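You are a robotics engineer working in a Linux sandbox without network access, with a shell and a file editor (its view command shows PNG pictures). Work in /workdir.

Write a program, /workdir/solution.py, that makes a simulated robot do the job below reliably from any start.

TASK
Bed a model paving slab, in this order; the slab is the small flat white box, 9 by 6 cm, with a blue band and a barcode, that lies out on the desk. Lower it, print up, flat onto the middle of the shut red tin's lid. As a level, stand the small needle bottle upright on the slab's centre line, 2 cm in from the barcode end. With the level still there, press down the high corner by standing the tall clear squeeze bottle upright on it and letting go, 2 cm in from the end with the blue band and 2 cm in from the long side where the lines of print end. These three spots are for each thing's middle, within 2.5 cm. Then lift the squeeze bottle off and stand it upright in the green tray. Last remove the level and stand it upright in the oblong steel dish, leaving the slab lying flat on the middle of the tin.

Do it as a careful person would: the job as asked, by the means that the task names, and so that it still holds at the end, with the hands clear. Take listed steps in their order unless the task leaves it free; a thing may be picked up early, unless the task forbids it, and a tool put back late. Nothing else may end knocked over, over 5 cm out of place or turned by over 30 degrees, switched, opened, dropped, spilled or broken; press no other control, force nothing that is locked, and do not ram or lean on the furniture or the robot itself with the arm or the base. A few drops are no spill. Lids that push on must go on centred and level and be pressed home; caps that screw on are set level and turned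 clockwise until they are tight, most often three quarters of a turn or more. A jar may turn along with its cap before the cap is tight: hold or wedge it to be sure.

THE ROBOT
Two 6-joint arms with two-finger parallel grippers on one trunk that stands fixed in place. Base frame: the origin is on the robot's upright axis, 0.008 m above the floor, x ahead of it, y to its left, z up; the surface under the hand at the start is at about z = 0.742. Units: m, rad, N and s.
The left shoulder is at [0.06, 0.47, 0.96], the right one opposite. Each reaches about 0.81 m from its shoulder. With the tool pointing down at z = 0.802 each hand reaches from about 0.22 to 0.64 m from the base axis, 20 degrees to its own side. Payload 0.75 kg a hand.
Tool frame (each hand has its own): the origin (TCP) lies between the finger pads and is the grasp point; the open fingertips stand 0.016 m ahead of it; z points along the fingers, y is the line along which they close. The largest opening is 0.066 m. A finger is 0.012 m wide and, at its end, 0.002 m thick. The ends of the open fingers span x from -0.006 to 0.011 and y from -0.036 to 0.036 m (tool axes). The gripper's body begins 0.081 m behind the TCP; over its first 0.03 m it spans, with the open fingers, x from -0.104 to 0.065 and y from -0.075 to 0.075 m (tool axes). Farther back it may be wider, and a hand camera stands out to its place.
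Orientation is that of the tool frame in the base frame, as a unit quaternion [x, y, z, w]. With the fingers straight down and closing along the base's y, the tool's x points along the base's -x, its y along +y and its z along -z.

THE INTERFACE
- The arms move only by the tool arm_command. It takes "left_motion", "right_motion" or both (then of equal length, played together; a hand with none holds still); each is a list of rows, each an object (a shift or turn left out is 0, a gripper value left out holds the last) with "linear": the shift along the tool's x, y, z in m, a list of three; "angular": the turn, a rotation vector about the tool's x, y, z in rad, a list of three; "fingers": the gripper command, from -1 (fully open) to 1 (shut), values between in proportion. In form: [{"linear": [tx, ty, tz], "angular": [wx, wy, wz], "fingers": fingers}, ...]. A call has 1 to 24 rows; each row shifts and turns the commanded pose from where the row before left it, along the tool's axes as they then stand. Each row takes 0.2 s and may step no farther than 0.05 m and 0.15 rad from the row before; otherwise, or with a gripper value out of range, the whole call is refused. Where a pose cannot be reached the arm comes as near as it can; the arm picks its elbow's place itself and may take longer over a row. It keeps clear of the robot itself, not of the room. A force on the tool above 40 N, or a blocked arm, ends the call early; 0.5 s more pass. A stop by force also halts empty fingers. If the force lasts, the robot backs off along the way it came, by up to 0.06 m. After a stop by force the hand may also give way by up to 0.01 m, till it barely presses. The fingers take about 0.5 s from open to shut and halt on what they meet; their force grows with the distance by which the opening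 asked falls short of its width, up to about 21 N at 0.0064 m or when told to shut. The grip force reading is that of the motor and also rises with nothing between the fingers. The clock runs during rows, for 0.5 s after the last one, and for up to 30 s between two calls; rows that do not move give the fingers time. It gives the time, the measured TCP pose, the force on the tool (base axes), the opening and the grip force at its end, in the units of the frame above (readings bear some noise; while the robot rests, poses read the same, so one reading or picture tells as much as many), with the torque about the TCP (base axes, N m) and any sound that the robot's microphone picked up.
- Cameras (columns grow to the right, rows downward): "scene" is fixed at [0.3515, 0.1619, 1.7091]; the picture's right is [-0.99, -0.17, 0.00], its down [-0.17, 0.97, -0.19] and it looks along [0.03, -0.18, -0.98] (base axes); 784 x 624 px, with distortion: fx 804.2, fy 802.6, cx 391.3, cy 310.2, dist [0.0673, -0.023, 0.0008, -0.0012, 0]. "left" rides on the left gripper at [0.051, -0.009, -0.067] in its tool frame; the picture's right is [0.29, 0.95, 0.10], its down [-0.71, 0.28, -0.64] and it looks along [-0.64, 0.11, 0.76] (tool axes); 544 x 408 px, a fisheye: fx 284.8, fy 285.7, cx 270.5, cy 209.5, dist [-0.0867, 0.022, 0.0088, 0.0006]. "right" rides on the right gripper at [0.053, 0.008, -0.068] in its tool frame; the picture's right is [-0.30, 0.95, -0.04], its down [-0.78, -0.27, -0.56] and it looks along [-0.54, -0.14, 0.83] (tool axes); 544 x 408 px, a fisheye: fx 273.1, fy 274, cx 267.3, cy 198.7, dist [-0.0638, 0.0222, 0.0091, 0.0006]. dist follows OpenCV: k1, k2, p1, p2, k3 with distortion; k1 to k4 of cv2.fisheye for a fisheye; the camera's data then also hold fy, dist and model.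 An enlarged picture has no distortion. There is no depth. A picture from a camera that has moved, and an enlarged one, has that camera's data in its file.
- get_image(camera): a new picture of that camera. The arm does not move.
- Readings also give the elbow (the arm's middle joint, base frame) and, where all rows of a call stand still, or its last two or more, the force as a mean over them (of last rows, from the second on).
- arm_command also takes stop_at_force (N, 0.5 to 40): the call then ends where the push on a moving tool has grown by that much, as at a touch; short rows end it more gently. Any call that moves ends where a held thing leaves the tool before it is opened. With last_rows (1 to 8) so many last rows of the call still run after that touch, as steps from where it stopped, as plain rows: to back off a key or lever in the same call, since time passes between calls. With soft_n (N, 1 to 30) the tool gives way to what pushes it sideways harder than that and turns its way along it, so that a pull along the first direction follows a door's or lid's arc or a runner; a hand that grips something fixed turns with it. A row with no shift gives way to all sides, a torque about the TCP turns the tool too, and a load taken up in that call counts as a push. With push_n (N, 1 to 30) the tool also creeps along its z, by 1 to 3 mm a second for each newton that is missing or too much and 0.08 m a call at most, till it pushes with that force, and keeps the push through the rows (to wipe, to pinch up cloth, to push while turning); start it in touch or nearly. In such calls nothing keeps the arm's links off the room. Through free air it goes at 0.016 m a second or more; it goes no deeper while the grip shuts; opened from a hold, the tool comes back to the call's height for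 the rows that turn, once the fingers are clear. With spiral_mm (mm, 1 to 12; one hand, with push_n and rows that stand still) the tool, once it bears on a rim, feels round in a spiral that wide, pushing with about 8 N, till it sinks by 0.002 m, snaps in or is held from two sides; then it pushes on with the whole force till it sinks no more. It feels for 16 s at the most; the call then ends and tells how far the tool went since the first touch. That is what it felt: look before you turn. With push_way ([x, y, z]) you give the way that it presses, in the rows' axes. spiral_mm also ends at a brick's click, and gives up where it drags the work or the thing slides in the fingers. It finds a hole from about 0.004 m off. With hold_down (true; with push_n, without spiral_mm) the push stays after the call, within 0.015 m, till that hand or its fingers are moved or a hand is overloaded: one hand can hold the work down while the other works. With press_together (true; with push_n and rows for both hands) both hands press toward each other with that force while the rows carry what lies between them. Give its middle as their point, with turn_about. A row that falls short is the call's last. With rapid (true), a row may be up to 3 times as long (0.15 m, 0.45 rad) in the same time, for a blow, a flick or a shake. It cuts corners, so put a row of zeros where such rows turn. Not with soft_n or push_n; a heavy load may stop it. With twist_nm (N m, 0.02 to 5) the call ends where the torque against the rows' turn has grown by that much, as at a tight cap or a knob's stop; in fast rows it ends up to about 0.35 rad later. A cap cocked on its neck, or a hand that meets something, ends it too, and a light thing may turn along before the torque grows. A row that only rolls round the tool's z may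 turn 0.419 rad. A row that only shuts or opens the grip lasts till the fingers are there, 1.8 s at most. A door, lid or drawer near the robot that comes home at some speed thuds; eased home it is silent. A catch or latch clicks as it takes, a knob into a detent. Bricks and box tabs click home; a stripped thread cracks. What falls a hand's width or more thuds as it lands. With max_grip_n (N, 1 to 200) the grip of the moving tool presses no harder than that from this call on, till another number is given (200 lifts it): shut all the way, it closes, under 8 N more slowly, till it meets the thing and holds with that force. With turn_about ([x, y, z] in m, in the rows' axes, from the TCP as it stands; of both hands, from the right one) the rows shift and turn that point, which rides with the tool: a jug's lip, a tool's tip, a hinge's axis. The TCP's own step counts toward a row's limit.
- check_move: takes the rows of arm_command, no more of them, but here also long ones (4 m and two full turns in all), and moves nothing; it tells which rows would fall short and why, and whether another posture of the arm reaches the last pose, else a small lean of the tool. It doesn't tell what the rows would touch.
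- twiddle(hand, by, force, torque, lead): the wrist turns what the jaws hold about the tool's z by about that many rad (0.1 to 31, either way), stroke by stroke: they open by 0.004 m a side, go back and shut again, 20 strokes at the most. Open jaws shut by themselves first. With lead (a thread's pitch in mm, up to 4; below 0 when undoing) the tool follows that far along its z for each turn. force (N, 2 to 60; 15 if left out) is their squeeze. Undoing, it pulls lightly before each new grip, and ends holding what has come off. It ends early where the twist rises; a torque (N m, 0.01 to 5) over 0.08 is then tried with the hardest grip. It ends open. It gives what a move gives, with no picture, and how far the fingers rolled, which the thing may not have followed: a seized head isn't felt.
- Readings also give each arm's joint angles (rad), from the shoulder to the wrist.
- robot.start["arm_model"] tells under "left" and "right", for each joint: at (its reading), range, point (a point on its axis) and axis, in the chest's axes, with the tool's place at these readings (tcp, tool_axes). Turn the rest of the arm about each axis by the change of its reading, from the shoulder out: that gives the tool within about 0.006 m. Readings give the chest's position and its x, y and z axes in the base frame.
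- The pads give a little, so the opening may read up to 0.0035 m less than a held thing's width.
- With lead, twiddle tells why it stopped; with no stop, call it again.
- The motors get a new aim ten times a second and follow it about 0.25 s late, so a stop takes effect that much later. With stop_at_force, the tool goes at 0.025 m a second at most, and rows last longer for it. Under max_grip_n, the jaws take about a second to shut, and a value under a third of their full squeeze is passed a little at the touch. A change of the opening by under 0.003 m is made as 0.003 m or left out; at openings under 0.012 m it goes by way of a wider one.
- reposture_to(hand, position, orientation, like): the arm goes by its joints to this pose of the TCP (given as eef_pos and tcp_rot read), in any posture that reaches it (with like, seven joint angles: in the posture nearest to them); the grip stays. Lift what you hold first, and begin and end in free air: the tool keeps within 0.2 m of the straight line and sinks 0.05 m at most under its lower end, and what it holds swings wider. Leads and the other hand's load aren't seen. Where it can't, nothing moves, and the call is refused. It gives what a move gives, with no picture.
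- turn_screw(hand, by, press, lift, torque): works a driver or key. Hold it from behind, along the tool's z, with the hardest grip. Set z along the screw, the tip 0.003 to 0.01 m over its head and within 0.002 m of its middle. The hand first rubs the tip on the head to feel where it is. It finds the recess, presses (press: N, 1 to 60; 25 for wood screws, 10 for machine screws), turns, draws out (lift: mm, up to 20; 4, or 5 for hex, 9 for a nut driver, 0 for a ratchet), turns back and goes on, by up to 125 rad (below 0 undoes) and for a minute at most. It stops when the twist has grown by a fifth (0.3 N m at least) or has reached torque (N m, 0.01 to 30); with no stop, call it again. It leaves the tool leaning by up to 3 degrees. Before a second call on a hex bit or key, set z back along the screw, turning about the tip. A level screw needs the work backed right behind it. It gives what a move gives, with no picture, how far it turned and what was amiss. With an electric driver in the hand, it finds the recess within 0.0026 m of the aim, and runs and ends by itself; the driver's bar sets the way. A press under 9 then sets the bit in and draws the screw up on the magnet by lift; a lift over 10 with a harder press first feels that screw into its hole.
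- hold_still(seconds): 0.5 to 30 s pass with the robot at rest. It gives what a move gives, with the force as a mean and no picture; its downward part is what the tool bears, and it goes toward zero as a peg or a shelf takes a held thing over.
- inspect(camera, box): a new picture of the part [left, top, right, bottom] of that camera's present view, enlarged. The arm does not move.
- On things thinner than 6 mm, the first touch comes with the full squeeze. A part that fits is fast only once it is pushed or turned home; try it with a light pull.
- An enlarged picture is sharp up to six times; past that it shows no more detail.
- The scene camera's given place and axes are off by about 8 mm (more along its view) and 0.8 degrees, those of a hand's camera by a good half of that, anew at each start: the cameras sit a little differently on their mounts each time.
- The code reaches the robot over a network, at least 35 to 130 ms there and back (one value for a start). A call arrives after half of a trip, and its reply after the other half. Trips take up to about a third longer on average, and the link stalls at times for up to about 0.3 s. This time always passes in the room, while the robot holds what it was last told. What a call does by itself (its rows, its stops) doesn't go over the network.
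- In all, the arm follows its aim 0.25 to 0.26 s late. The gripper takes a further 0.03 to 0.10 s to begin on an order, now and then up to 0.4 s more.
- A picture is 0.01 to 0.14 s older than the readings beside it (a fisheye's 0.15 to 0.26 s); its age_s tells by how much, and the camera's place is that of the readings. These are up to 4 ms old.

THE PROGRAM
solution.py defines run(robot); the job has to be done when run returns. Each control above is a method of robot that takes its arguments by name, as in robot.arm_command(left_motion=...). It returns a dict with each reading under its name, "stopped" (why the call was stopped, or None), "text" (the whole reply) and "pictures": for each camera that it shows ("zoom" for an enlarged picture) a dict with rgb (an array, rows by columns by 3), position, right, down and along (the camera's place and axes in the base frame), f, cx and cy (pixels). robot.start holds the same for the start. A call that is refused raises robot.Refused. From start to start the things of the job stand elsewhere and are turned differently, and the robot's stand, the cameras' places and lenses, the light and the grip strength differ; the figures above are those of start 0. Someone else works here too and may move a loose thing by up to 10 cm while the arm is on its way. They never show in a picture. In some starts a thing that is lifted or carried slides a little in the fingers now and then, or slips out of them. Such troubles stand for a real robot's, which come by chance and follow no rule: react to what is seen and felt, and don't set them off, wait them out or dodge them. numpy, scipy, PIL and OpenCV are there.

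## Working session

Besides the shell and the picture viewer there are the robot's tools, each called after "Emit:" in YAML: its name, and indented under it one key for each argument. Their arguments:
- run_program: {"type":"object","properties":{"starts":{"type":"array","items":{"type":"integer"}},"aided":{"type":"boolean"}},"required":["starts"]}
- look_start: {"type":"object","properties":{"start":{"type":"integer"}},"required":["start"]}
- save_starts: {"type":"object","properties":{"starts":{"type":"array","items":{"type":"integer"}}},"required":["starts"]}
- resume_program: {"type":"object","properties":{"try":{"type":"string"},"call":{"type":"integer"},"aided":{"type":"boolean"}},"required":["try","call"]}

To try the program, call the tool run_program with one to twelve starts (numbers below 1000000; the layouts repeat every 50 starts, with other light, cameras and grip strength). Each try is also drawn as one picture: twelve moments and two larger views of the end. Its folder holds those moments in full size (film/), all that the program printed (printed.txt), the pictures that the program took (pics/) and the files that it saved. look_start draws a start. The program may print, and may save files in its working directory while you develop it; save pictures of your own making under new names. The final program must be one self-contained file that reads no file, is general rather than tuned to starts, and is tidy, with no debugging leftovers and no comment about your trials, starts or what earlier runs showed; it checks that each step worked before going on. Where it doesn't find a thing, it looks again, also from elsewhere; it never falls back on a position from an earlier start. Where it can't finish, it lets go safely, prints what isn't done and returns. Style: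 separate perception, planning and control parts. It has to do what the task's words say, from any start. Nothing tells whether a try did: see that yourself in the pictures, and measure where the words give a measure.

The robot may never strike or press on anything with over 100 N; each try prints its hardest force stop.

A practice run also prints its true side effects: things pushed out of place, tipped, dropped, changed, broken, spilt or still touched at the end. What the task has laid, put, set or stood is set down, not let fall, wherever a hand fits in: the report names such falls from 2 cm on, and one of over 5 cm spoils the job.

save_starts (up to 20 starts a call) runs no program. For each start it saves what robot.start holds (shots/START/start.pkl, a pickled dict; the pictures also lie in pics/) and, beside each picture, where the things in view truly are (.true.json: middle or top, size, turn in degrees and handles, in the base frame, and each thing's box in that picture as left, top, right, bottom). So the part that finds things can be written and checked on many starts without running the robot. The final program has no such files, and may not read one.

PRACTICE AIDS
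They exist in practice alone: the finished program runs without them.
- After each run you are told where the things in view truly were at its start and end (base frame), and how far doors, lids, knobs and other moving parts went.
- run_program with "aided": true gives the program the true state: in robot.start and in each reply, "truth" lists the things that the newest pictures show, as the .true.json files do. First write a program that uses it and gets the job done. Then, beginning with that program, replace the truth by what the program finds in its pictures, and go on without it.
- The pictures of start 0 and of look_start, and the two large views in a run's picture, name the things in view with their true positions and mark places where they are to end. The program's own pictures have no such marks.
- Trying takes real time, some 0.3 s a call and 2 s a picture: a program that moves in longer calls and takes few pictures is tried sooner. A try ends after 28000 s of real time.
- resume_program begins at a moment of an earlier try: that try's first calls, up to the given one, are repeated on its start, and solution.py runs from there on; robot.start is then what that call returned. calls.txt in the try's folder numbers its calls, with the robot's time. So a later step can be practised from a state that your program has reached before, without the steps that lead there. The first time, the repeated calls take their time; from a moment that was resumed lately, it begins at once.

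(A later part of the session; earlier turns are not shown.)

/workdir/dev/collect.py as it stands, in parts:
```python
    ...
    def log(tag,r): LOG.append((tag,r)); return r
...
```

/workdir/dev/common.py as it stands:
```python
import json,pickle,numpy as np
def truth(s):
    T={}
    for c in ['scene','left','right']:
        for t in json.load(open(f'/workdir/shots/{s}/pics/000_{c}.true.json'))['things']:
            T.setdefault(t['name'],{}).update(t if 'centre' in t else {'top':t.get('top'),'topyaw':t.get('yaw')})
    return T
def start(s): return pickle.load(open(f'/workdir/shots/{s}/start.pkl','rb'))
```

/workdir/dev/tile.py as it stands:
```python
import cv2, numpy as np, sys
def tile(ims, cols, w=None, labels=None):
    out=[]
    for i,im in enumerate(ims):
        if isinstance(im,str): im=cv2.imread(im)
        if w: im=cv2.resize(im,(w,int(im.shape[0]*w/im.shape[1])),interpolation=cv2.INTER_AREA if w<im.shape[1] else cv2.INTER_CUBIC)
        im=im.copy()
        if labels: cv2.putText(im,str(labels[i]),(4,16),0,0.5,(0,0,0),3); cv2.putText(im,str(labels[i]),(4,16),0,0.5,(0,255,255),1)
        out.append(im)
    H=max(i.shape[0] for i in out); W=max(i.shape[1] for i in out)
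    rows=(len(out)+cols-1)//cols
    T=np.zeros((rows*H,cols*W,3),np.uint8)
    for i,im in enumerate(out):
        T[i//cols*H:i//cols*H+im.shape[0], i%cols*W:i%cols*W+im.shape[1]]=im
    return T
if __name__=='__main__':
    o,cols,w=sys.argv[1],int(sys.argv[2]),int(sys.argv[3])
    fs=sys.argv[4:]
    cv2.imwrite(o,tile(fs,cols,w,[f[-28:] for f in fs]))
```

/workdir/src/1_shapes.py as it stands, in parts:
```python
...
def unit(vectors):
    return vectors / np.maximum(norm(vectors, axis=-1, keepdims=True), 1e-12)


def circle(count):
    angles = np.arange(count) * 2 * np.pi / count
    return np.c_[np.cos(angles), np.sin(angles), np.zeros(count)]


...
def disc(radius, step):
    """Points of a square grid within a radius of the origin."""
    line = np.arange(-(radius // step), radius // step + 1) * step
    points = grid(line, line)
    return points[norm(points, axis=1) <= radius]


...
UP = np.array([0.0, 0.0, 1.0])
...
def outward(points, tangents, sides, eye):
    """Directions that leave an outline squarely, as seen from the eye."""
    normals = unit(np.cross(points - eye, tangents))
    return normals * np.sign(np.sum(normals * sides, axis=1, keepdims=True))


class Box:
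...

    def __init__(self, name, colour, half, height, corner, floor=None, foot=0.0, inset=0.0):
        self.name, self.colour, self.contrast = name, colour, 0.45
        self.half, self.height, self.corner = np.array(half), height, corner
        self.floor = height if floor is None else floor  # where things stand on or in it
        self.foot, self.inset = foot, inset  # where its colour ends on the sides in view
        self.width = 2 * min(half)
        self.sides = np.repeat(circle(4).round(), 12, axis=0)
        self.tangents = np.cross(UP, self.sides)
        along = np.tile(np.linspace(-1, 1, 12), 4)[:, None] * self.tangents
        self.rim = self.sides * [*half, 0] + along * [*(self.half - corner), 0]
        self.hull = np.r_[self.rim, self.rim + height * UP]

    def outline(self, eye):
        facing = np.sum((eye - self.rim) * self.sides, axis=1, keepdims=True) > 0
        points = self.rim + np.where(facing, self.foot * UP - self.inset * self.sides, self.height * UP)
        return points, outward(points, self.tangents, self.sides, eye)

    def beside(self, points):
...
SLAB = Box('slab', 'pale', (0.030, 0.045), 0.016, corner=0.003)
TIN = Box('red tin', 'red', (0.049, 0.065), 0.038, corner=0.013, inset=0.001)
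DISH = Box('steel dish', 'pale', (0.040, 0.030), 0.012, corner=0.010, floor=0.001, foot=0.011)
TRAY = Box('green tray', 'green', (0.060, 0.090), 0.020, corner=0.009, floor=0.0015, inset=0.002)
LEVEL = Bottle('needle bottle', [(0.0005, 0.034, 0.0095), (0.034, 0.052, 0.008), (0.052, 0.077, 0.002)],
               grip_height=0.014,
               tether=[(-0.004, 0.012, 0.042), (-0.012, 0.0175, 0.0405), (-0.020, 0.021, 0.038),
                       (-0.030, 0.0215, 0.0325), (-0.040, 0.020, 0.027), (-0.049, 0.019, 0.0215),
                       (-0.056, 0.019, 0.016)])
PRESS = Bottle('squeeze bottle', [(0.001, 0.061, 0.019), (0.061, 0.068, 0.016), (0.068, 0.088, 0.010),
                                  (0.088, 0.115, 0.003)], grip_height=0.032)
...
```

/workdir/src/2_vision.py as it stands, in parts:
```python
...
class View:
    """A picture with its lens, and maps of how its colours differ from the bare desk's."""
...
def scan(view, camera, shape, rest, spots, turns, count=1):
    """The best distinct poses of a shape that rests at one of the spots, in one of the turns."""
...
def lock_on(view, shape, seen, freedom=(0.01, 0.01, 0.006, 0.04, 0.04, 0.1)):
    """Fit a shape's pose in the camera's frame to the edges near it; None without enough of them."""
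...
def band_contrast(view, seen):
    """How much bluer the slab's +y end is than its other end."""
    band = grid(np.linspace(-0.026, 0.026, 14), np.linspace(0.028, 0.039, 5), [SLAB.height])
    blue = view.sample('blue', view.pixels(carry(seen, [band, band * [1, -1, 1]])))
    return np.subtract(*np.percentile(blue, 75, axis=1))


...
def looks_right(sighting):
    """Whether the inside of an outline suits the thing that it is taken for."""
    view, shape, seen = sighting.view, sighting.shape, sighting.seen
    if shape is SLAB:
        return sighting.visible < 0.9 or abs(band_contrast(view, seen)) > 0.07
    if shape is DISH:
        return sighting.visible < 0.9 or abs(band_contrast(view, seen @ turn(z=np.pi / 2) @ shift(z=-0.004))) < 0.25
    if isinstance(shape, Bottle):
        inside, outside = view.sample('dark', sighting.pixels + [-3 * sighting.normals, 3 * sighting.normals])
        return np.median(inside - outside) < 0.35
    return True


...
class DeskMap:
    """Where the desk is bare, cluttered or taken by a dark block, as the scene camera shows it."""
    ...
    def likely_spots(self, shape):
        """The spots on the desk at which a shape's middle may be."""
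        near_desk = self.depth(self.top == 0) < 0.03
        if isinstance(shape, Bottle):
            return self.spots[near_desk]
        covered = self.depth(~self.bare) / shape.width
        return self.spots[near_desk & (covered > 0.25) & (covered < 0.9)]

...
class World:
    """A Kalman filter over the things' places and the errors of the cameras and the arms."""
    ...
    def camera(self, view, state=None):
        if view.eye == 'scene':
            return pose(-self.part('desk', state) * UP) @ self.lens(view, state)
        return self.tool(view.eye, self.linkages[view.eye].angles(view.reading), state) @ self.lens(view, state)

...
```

```bash
cd /workdir; cat > dev/t_tin.py <<'E'
import sys,time; sys.path.insert(0,'/workdir/dev')
from common import *; from tile import tile
exec(open('/workdir/src/1_shapes.py').read()+open('/workdir/src/2_vision.py').read())
NAME={SLAB:'boxed charge port',TIN:'red battery tin',DISH:'steel parts dish',TRAY:'green ready tray',PRESS:'squeeze bottle',LEVEL:'needle bottle'}
sh=eval(sys.argv[1]); ims=[];L=[]
for s in map(int,sys.argv[2:]):
    S=start(s);T=truth(s); v=View(S['pictures']['scene'],'scene'); W=World({}); cam=W.camera(v); D=DeskMap(v,cam)
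    t=[t for t in json.load(open(f'/workdir/shots/{s}/pics/000_scene.true.json'))['things'] if t['name']==NAME[sh]][0]
    b=t['box']; cx,cy=int((b[0]+b[2])/2),int((b[1]+b[3])/2)
    c=np.array(t.get('centre') or t['top'])
    sp=D.likely_spots(sh); n=(norm(sp-c[:2],axis=1)<0.03).sum()
    sp=c[:2]+disc(0.045,0.004)
    pl=scan(v,cam,sh,np.eye(4),sp,np.radians(np.arange(0,180,6)),1)
    im=np.ascontiguousarray(S['pictures']['scene']['rgb'][:,:,::-1]); k=3
    im=cv2.resize(im,None,fx=k,fy=k); m=cv2.resize(cv2.cvtColor(np.uint8(np.clip(v.maps[sh.colour]*100+80,0,255)),cv2.COLOR_GRAY2BGR),None,fx=k,fy=k)
    e=None
    if pl:
        e=lock_on(v,sh,inv(cam)@pl[0])
        if e:
            for p in e.pixels: cv2.circle(m,tuple(np.int32((p+.5)*k)),2,(0,255,0),-1)
    print(s,n,bool(pl),e and (e.support,e.visible,looks_right(e)))
    for i in (im,m): ims.append(cv2.getRectSubPix(i,(450,450),(cx*k,cy*k))); L.append(s)
cv2.imwrite('view/a.png',tile(ims,4,380,L))
E
OMP_NUM_THREADS=1 python dev/t_tin.py TIN 4 13 16 28 29 30
```

```text
4 158 True (np.float64(0.5416666666666666), np.float64(1.0), True)
13 126 True (np.float64(0.5), np.float64(1.0), True)
16 151 True (np.float64(0.25), np.float64(1.0), True)
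28 150 True (np.float64(0.5625), np.float64(1.0), True)
29 178 True (np.float64(0.75), np.float64(1.0), True)
30 151 True (np.float64(0.6041666666666666), np.float64(1.0), True)
```

View /workdir/view/a.png

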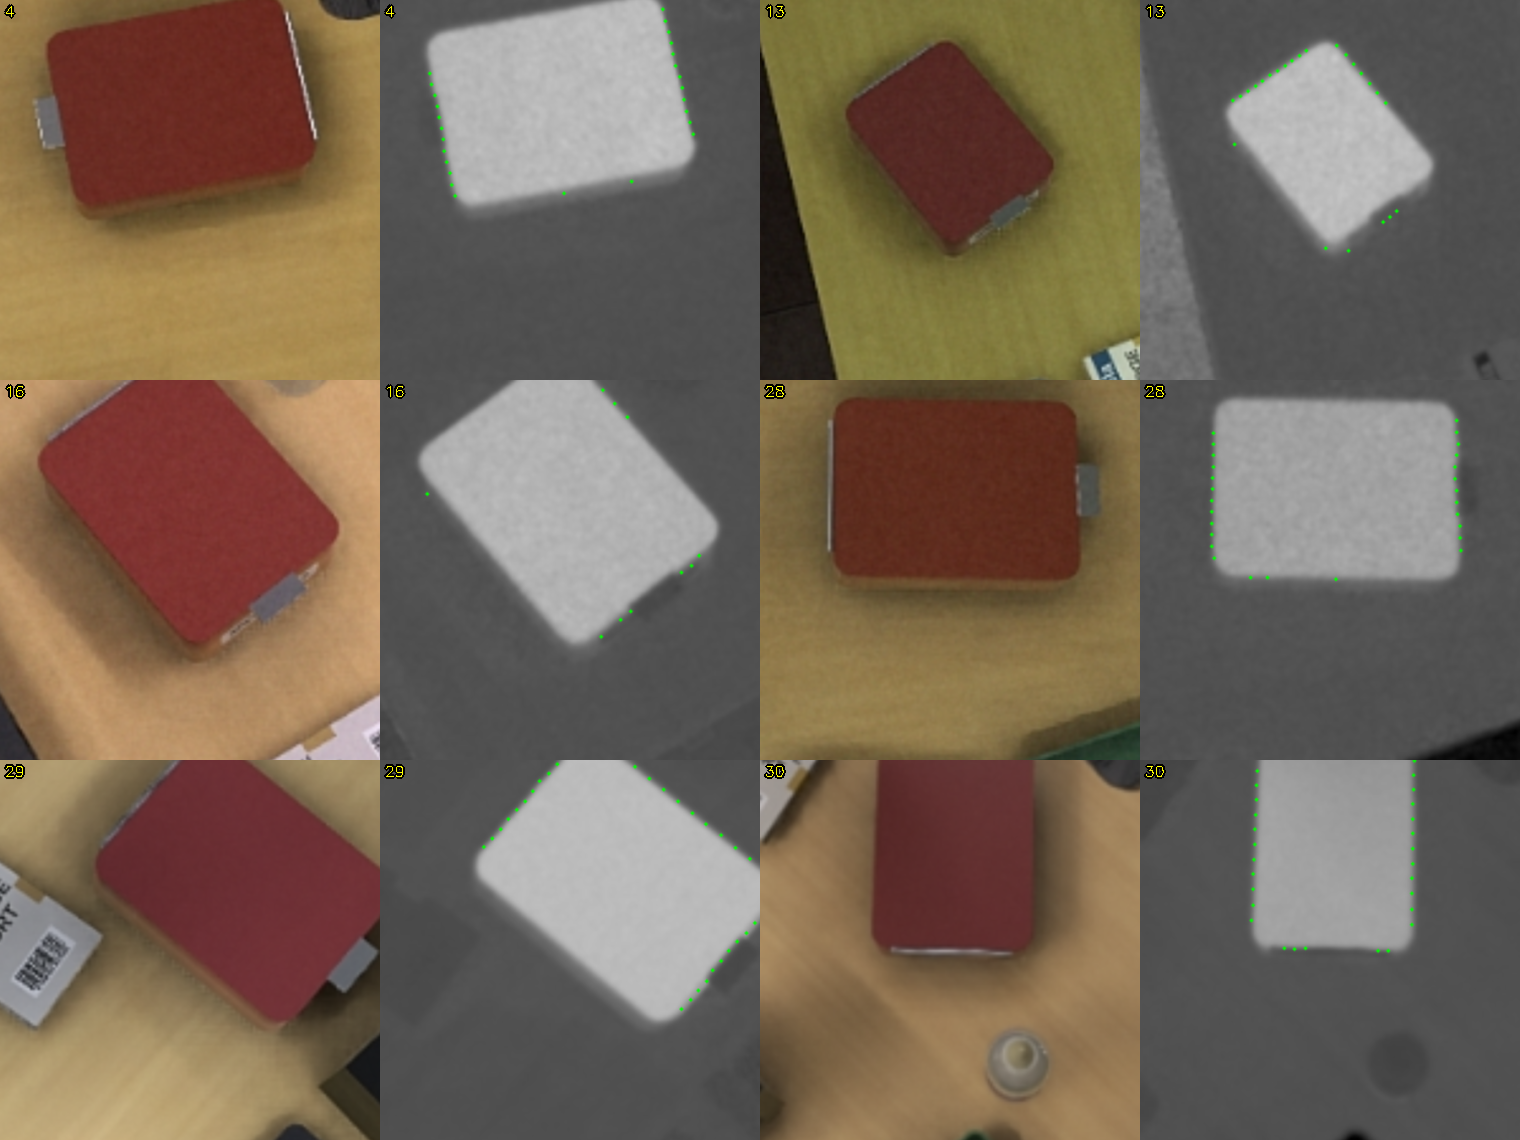

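```bash
cd /workdir; cat > dev/t_h.py <<'E'
import sys,time; sys.path.insert(0,'/workdir/dev')
from common import *; from tile import tile
exec(open('/workdir/src/1_shapes.py').read()+open('/workdir/src/2_vision.py').read())
ims=[];L=[]
for s in (0,3,7,8):
    LOG=pickle.load(open(f'runs/006_start{s}/log.pkl','rb'))
    P=[(i,r) for i,(t,r) in enumerate(LOG) if t=='img' and 'scene' not in r['pictures']]
    for i,r in P[::7][:4]:
        h=list(r['pictures'])[0]
        ims.append(r['pictures'][h]['rgb'][:,:,::-1]); L.append(f'{s} {i} {h}')
cv2.imwrite('view/a.png',tile(ims,4,480,L))
E
OMP_NUM_THREADS=1 python dev/t_h.py
```

```text
(no output)
```

View /workdir/view/a.png

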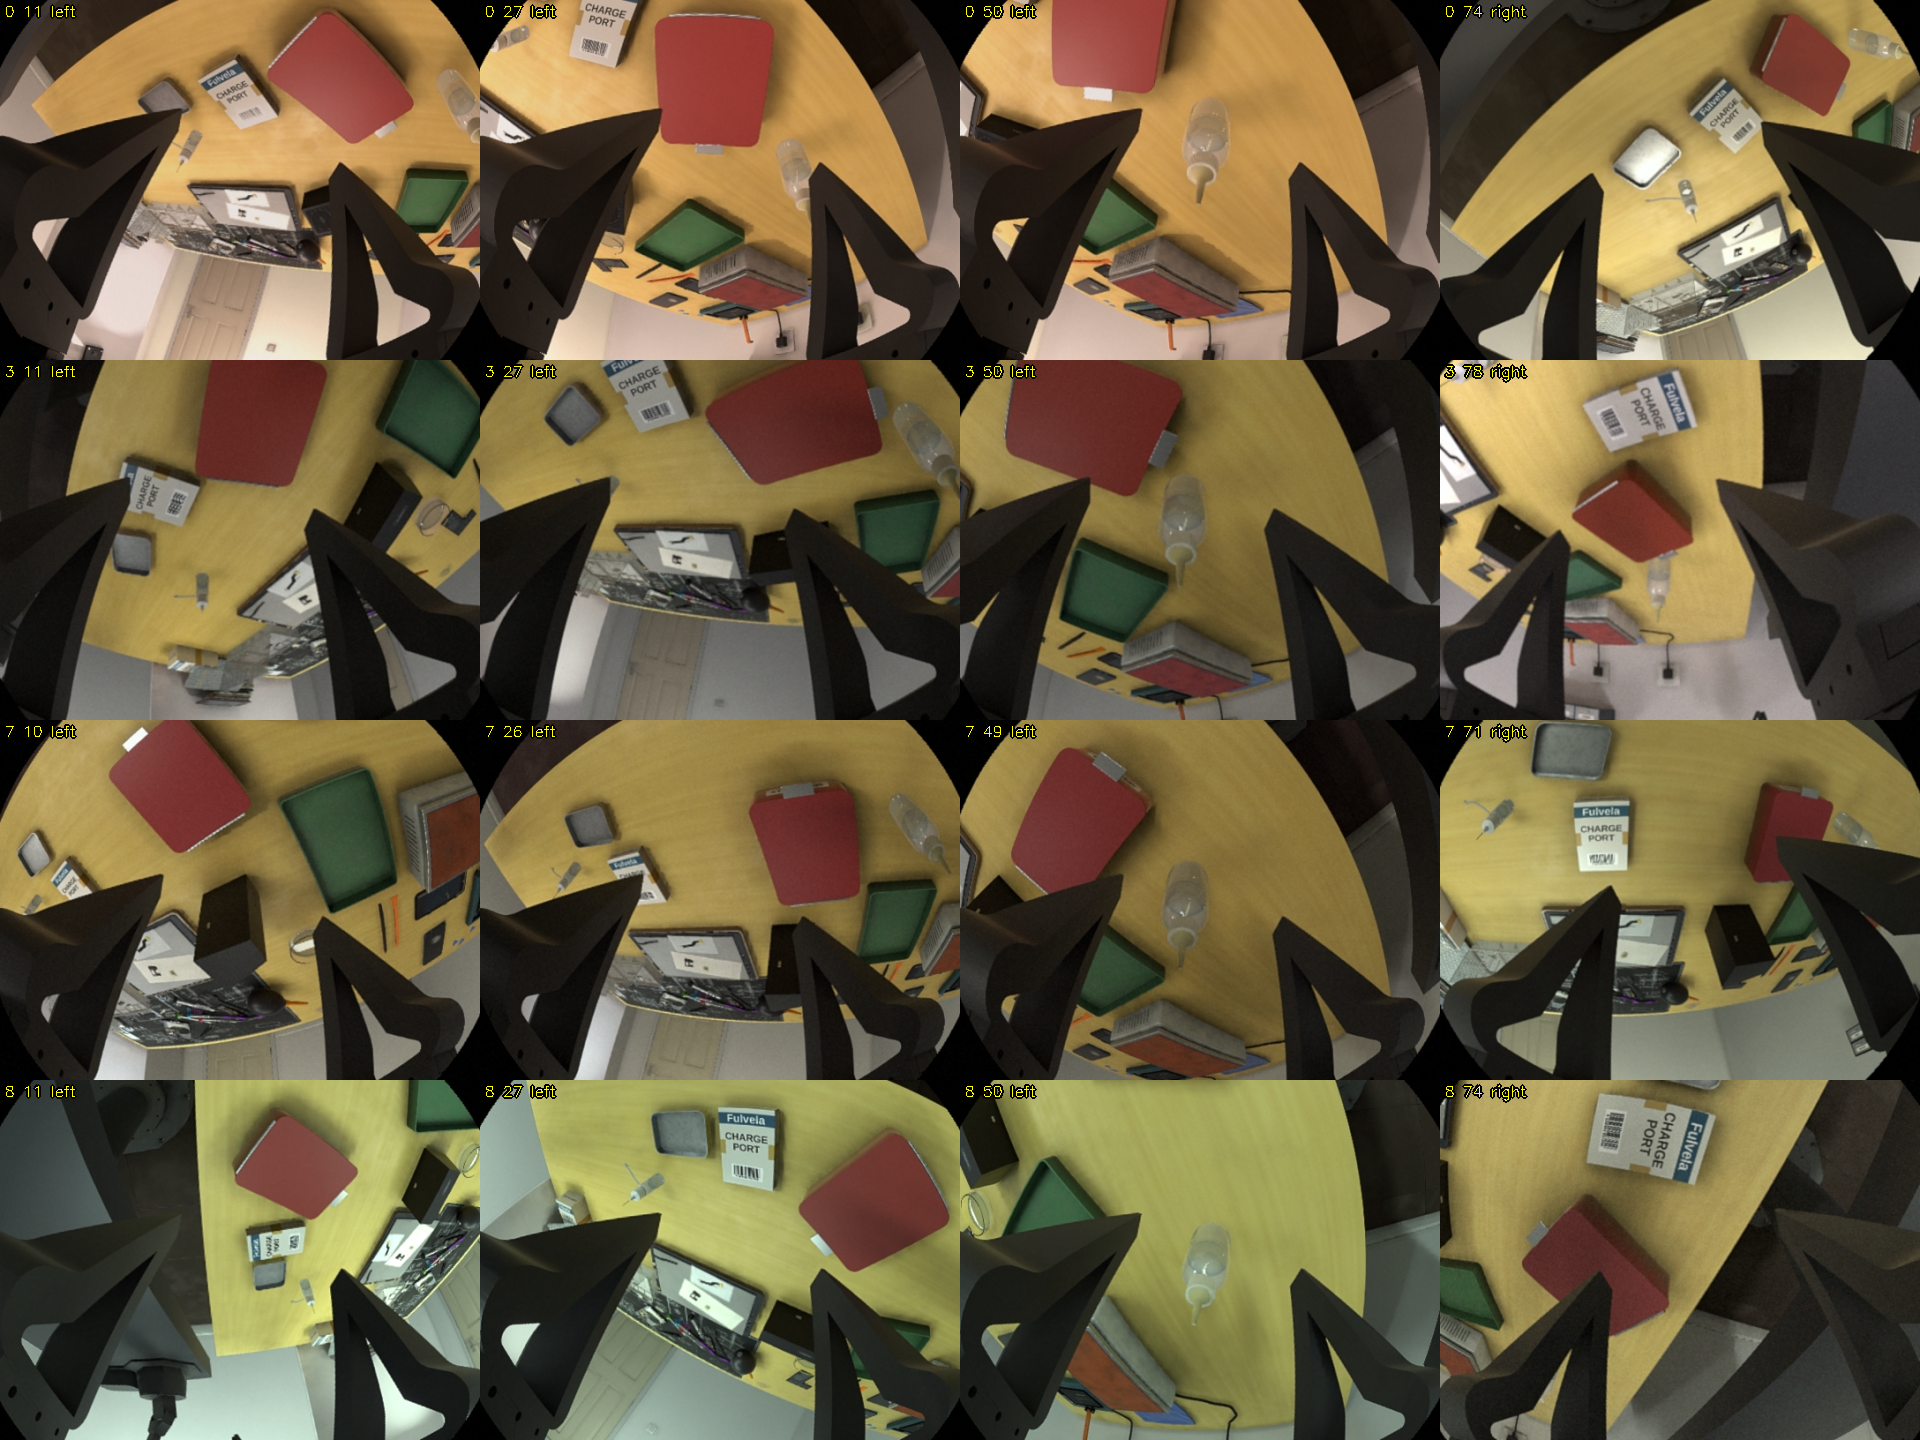

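```bash
cd /workdir; python - <<'E'
p='src/1_shapes.py'; s=open(p).read()
s=s.replace("floor=None, foot=0.0, inset=0.0):","floor=None, sheen=1.0, inset=0.0):")
s=s.replace("""        self.foot, self.inset = foot, inset  # where its colour ends on the sides in view
""","""        self.sheen = sheen  # a side that is seen at a smaller sine than this takes on the desk's colour
        self.inset = inset  # how far its foot lies inside its rim
""")
s=s.replace("""        facing = np.sum((eye - self.rim) * self.sides, axis=1, keepdims=True) > 0
        points = self.rim + np.where(facing, self.foot * UP - self.inset * self.sides, self.height * UP)
        return points, outward(points, self.tangents, self.sides, eye)
""","""        \"\"\"Points and normals where its colour ends; fewer on the near sides, where that is less sure.\"\"\"
        facing = np.sum(unit(eye - self.rim) * self.sides, axis=1)
        points = self.rim + np.where(facing[:, None] > self.sheen, -self.inset * self.sides, self.height * UP)
        kept = (facing < 0.05) | (np.arange(len(points)) % 2 == 0)
        return points[kept], outward(points, self.tangents, self.sides, eye)[kept]
""")
s=s.replace("corner=0.013, inset=0.001)","corner=0.013, sheen=0.33, inset=0.001)").replace(", foot=0.011)",")").replace("floor=0.0015, inset=0.002)","floor=0.0015, sheen=0.33, inset=0.002)")
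open(p,'w').write(s)
E
cat > dev/t_sheen.py <<'E'
import sys,time; sys.path.insert(0,'/workdir/dev')
from common import *; from tile import tile
exec(open('/workdir/src/1_shapes.py').read()+open('/workdir/src/2_vision.py').read())
NAME={SLAB:'boxed charge port',TIN:'red battery tin',DISH:'steel parts dish',TRAY:'green ready tray'}
vals=[0,.15,.25,.33,.42,.55,1]
R={sh:[] for sh in NAME}; B=[]
for s in range(40):
    S=start(s);T=truth(s); v=View(S['pictures']['scene'],'scene'); W=World({}); cam=W.camera(v)
    for sh in NAME:
        t=T[NAME[sh]]; c=np.array(t.get('centre') or t['top']); row=[]
        yaw=np.radians(t.get('yaw',t.get('topyaw')))
        for x in vals:
            sh.sheen=x
            pl=scan(v,cam,sh,np.eye(4),c[:2]+disc(0.045,0.003),[yaw,yaw+np.pi/2],1)
            e=pl and lock_on(v,sh,inv(cam)@pl[0])
            row.append(e.support if e else 0)
        if sh is SLAB and e: B.append((s,round(e.support,2),round(band_contrast(v,e.seen),2)))
        R[sh].append(row)
for sh in NAME: print(sh.name,np.mean(R[sh],0).round(3),np.percentile(R[sh],20,axis=0).round(2))
print([tuple(map(float,b)) for b in B])
E
OMP_NUM_THREADS=1 python dev/t_sheen.py; OMP_NUM_THREADS=1 python dev/t_tin.py SLAB 3 10 1 2 5 6
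```

```text
slab [0.812 0.826 0.913 0.934 0.934 0.934 0.934] [0.76 0.76 0.9  0.91 0.91 0.91 0.91]
red tin [0.842 0.859 0.891 0.899 0.899 0.899 0.899] [0.75 0.8  0.81 0.85 0.85 0.85 0.85]
steel dish [0.809 0.815 0.866 0.921 0.932 0.932 0.932] [0.72 0.72 0.77 0.91 0.92 0.92 0.92]
green tray [0.868 0.861 0.873 0.869 0.867 0.867 0.867] [0.78 0.78 0.79 0.79 0.79 0.79 0.79]
[(0.0, 0.95, 0.33000001311302185), (1.0, 0.94, 0.18000000715255737), (2.0, 0.9, 0.27000001072883606), (3.0, 1.0, 0.05999999865889549), (4.0, 0.92, 0.2800000011920929), (5.0, 0.9, 0.2800000011920929), (6.0, 0.95, 0.33000001311302185), (7.0, 0.95, 0.4000000059604645), (8.0, 0.94, 0.15000000596046448), (9.0, 0.95, 0.25), (10.0, 0.94, 0.03999999910593033), (11.0, 0.95, 0.23000000417232513), (12.0, 0.94, 0.20999999344348907), (13.0, 0.89, 0.36000001430511475), (14.0, 0.95, 0.2199999988079071), (15.0, 0.94, 0.23999999463558197), (16.0, 0.94, 0.3499999940395355), (17.0, 0.92, 0.25), (18.0, 0.92, 0.2199999988079071), (19.0, 0.9, 0.27000001072883606), (20.0, 0.92, 0.3199999928474426), (21.0, 0.95, 0.2800000011920929), (22.0, 0.94, 0.3100000023841858), (23.0, 0.94, 0.20999999344348907), (24.0, 1.0, 0.4099999964237213), (25.0, 0.92, 0.23999999463558197), (26.0, 0.94, 0.1599999964237213), (27.0, 0.95, 0.2800000011920929), (28.0, 0.9, 0.2800000011920929), (29.0, 0.92, 0.3100000023841858), (30.0, 0.94, 0.2199999988079071), (31.0, 0.94, 0.20999999344348907), (32.0, 0.93, 0.33000001311302185), (33.0, 0.9, 0.23000000417232513), (34.0, 0.9, 0.23999999463558197), (35.0, 0.9, 0.25999999046325684), (36.0, 0.93, 0.27000001072883606), (37.0, 0.94, 0.20000000298023224), (38.0, 0.92, 0.20999999344348907), (39.0, 0.92, 0.10000000149011612)]
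3 94 True (np.float64(1.0), np.float64(1.0), np.False_)
10 119 True (np.float64(0.9444444444444444), np.float64(1.0), np.False_)
1 69 True (np.float64(0.9444444444444444), np.float64(1.0), np.True_)
2 101 True (np.float64(0.9047619047619048), np.float64(1.0), np.True_)
5 77 True (np.float64(0.9047619047619048), np.float64(1.0), np.True_)
6 83 True (np.float64(0.9523809523809523), np.float64(1.0), np.True_)
```

View /workdir/view/a.png

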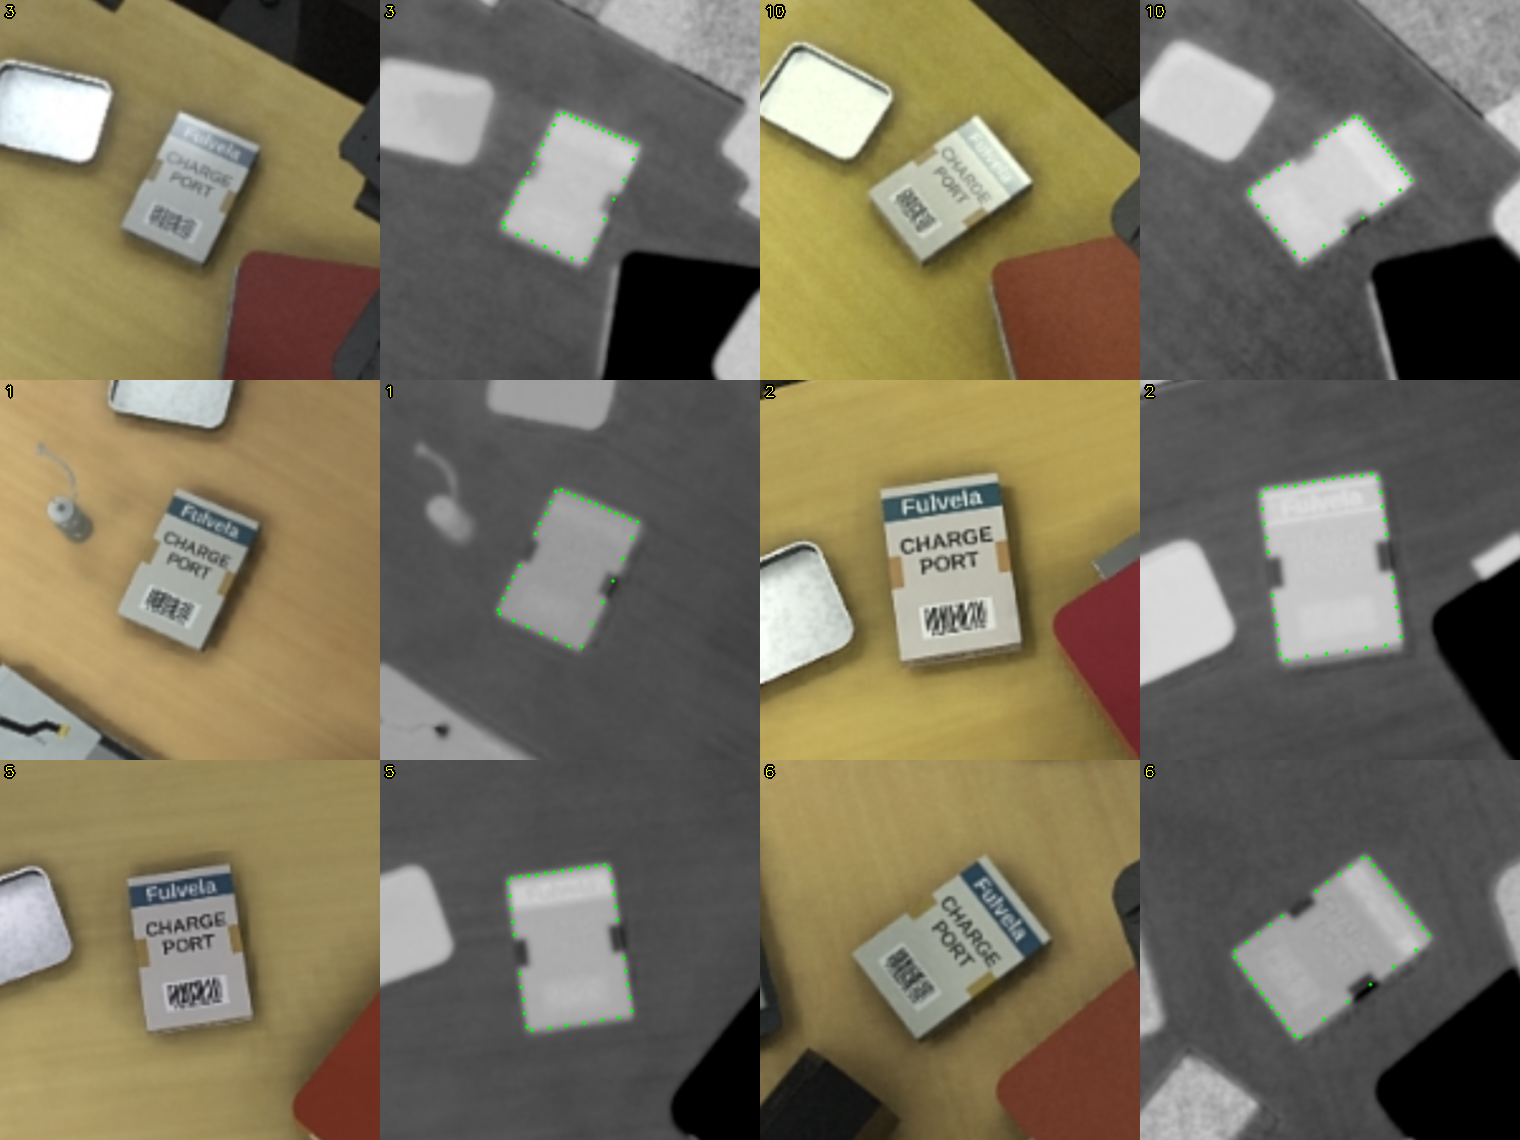

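```bash
cd /workdir; python - <<'E'
p='src/2_vision.py'; s=open(p).read()
a=s.index("    if shape is SLAB:\n        return sighting.visible < 0.9 or"); b=s.index("    if isinstance(shape, Bottle):\n        inside, outside")
s=s[:a]+s[b:]
open(p,'w').write(s)
E
(OMP_NUM_THREADS=1 python dev/t_scene.py $(seq 0 19) > /tmp/a.txt & OMP_NUM_THREADS=1 python dev/t_scene.py $(seq 20 39) > /tmp/b.txt; wait); cat /tmp/a.txt /tmp/b.txt
python - <<'E'
import sys; sys.path.insert(0,'/workdir/dev')
from common import *
for n,t in truth(0).items(): print(n,t.get('centre') or t.get('top'),t.get('size'),t.get('yaw'))
E
```

```text
 0 | red *1.00 0.36 0.31 | gre *0.69           | sla *0.95 0.57 0.56 | ste *0.81 0.67 0.64 | squ *1.00           | nee *1.00 0.62       3.4
 1 | red *0.81 0.43 0.40 | gre *1.00           | sla *0.94 0.67 0.57 | ste *0.78 0.75 0.71 | squ *0.79           | nee *1.00 0.58       3.4
 2 | red *1.00 *0.58 0.38 0.31| gre *1.00           | sla *0.90 0.33      | ste *0.98 0.76      | squ *0.98           | nee *1.00            2.8
 3 | red *0.69 0.43 0.40 0.29| gre *0.90           | sla *1.00 0.64      | ste *0.94 0.86 0.71 | squ *0.88           | nee *1.00            3.9
 4 | red *1.00 *0.58     | gre *1.00           | sla *0.92 0.69 0.58 0.52| ste *1.00 0.75 0.62 0.58| squ *0.85           | nee *1.00 0.71       3.6
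 5 | red *0.93 0.43      | gre *0.76           | sla *0.90 0.57 0.57 | ste *0.98 0.74      | squ *0.87           | nee *1.00 0.62 0.56  3.3
 6 | red *0.81           | gre *0.76 0.48      | sla *0.95 0.71      | ste *1.00 0.67 0.64 | squ *1.00           | nee *1.00 0.76 0.66 0.59 3.7
 7 | red *1.00 *0.58     | gre *0.90 *0.55     | sla *0.95 0.60 0.57 | ste *0.98 0.76      | squ *0.98 0.60      | nee *1.00 0.74       2.7
 8 | red *0.96           | gre *0.88 *0.50     | sla *0.94 0.81      | ste *1.00 0.75 0.67 0.61| squ *0.97           | nee *1.00 0.63 0.59  3.7
 9 | red *0.77           | gre *0.89 0.36      | sla *0.95 0.74 0.57 | ste *1.00 0.71 0.71 | squ *1.00 0.58      | nee *1.00            4.5
10 | red *0.69 0.29      | gre *0.69 *0.38     | sla *0.94 0.72 0.60 0.56| ste *0.97 0.78 0.74 | squ *0.92 0.59      | nee *1.00            3.2
11 | red 0.38 0.33 0.29  | gre *0.88           | sla *0.95 0.56      | ste *1.00 0.71 0.67 0.58| squ *0.97           | nee *0.95 0.68       4.1
12 | red *1.00 0.42 0.33 | gre *0.89           | sla *0.94 0.69 0.50 | ste *0.93 0.78 0.44 | squ *0.93           | nee *0.82 0.63 0.58  3.5
13 | red *0.94 *0.58     | gre *0.92           | sla *0.89 0.72 0.58 0.56| ste *0.92 0.72 0.61 0.56| squ *0.98           | nee *0.97 0.75 0.62 0.61 2.3
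14 | red *0.90           | gre *1.00 *0.42 0.42| sla *0.95 0.67 0.60 | ste *0.98 0.71 0.71 0.71| squ *0.96           | nee *0.98 0.70 0.66  3.1
15 | red *0.95 0.29 0.25 | gre *0.88 *0.38     | sla *0.94 0.56      | ste *0.97 0.78 0.71 0.62| squ *0.96           | nee *0.96 0.58 0.56  3.7
16 | red *0.94 *0.58     | gre *0.78           | sla *0.94 0.62 0.56 | ste *0.98 0.78 0.69 0.58| squ *0.71           | nee *0.97            3.5
17 | red *0.90 0.57 0.57 | gre *0.97           | sla *0.92 0.76      | ste *0.98 0.81 0.75 | squ *1.00           | nee *1.00 0.74       3.2
18 | red *0.90 0.67 0.67 0.58| gre 0.44 0.36       | sla *0.92 0.72 0.69 | ste *0.97 0.75 0.75 0.64| squ                 | nee *1.00 0.58       4.8
19 | red *1.00           | gre *0.90           | sla *0.90 0.75 0.57 | ste *0.97 0.74      | squ *0.63           | nee *1.00 0.62       3.0
20 | red *0.94 0.67 *0.58| gre                 | sla *0.92 0.75 0.67 0.67| ste *0.89 0.78 0.67 0.50| squ *0.89           | nee *1.00 0.68 0.67  3.4
21 | red *1.00           | gre *0.58           | sla *0.95 0.61      | ste 0.71 0.69 *0.67 | squ *0.83           | nee *1.00 0.68 0.58 0.57 5.6
22 | red *1.00 0.53      | gre *0.93           | sla *0.94 0.64      | ste *1.00 0.78      | squ *0.96 0.60      | nee *1.00 0.70 0.57  2.2
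23 | red                 | gre *1.00           | sla *0.94 0.74 0.56 | ste *1.00 0.78 0.58 | squ *0.96           | nee *1.00            3.0
24 | red *0.88 0.33      | gre *0.81 *0.50     | sla *1.00 0.57      | ste 0.78 *0.71 0.71 0.64| squ *0.92           | nee *1.00 0.57 0.57  3.1
25 | red *0.88 0.69 *0.56| gre *1.00 *0.69 *0.56| sla *0.92 0.65      | ste *0.92 0.64 0.62 0.57| squ *0.95           | nee *1.00 0.74 0.61 0.57 3.9
26 | red *1.00 0.43 0.43 0.29| gre *0.83           | sla *0.94 0.86 0.75 0.67| ste *0.92 0.81 0.73 0.71| squ *1.00           | nee *1.00            3.4
27 | red *0.92           | gre *0.83 *0.62     | sla *0.95 0.61      | ste *0.97 0.81      | squ *1.00           | nee *1.00 0.62       3.1
28 | red *1.00 *0.58     | gre *1.00           | sla *0.90 0.58      | ste *0.94 0.76 0.50 | squ *0.96           | nee *1.00            3.2
29 | red *1.00 0.43      | gre *1.00           | sla *0.92 0.67 0.61 0.60| ste 0.75 *0.60 0.57 | squ *0.95           | nee *1.00 0.71       3.5
30 | red *1.00           | gre *0.75 *0.40     | sla *0.94 0.78 0.40 0.40| ste *1.00 0.75 0.69 0.60| squ *0.96           | nee *1.00 0.55       3.6
31 | red *1.00           | gre *1.00 *0.58     | sla *0.94 0.64      | ste *1.00 0.71 0.69 0.69| squ *0.67           | nee *1.00 0.65       2.2
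32 | red *1.00           | gre *0.92 *0.64 0.56| sla *0.93 0.67      | ste *0.89 0.67 0.64 | squ *0.85           | nee *1.00 0.62 0.61  4.3
33 | red *0.92 0.67 0.61 *0.58| gre *0.94 *0.67 0.56| sla *0.88 0.69      | ste *0.94 0.74 0.62 0.58| squ *0.65           | nee *1.00            2.5
34 | red *0.74           | gre *0.86 0.56 0.44 | sla *0.90 0.74      | ste *1.00 0.78 0.76 | squ *0.82           | nee *1.00            3.2
35 | red *1.00 0.56 0.55 | gre *0.93 *0.57     | sla *0.90 0.62 0.42 | ste *1.00 0.76 0.71 0.64| squ *0.95           | nee *1.00 0.76       3.4
36 | red *1.00 *0.61 0.31| gre *1.00           | sla *0.93 0.67 0.56 | ste *0.89 0.79 0.62 0.60| squ                 | nee *1.00 0.68       3.0
37 | red *0.98           | gre *1.00           | sla *0.94 0.61 0.58 0.56| ste *0.97 0.81 0.78 | squ *0.93           | nee *1.00 0.78       3.1
38 | red *0.89 0.58      | gre *0.86 0.61 *0.61| sla *0.92 0.74 0.69 0.56| ste *0.89 0.81 0.75 | squ *0.79           | nee *1.00 0.59       3.5
39 | red *1.00 0.57 0.55 | gre *0.95           | sla *0.92 0.86 0.67 0.57| ste *0.94 0.75 0.72 0.57| squ *0.82           | nee *1.00 0.59       3.3
boxed charge port [0.39, -0.031, 0.75] [0.06, 0.09, 0.016] 106.0
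red battery tin [0.375, 0.095, 0.76] [0.096, 0.128, 0.036] 129.0
needle bottle [0.447, -0.158, 0.766] [0.069, 0.032, 0.048] 86.0
squeeze bottle [0.385, 0.229, 0.785] [0.038, 0.038, 0.086] -57.0
green ready tray [0.626, 0.246, 0.752] [0.12, 0.18, 0.02] 89.0
steel parts dish [0.38, -0.151, 0.748] [0.08, 0.06, 0.012] 103.0
nozzle cap [0.385, 0.229, 0.837] [0.02, 0.02, 0.04] -57.0
needle cap [0.455, -0.134, 0.801] [0.016, 0.016, 0.037] 86.0
battery tin lid [0.376, 0.097, 0.779] None None
black flex cable [0.608, -0.1, 0.758] [0.049, 0.015, 0.002] 101.0
small parts bag [0.611, -0.098, 0.757] None None
large box lid [0.659, -0.298, 0.817] None None
black desk speaker [0.61, 0.071, 0.772] [0.106, 0.06, 0.063] 119.0
tablet screen [0.659, -0.12, 0.754] [0.219, 0.159, 0.005] 89.0
```

```bash
cd /workdir; python dev/tile.py view/a.png 2 784 shots/{0,1,13,30}/pics/000_scene.png
```

```text
(no output)
```

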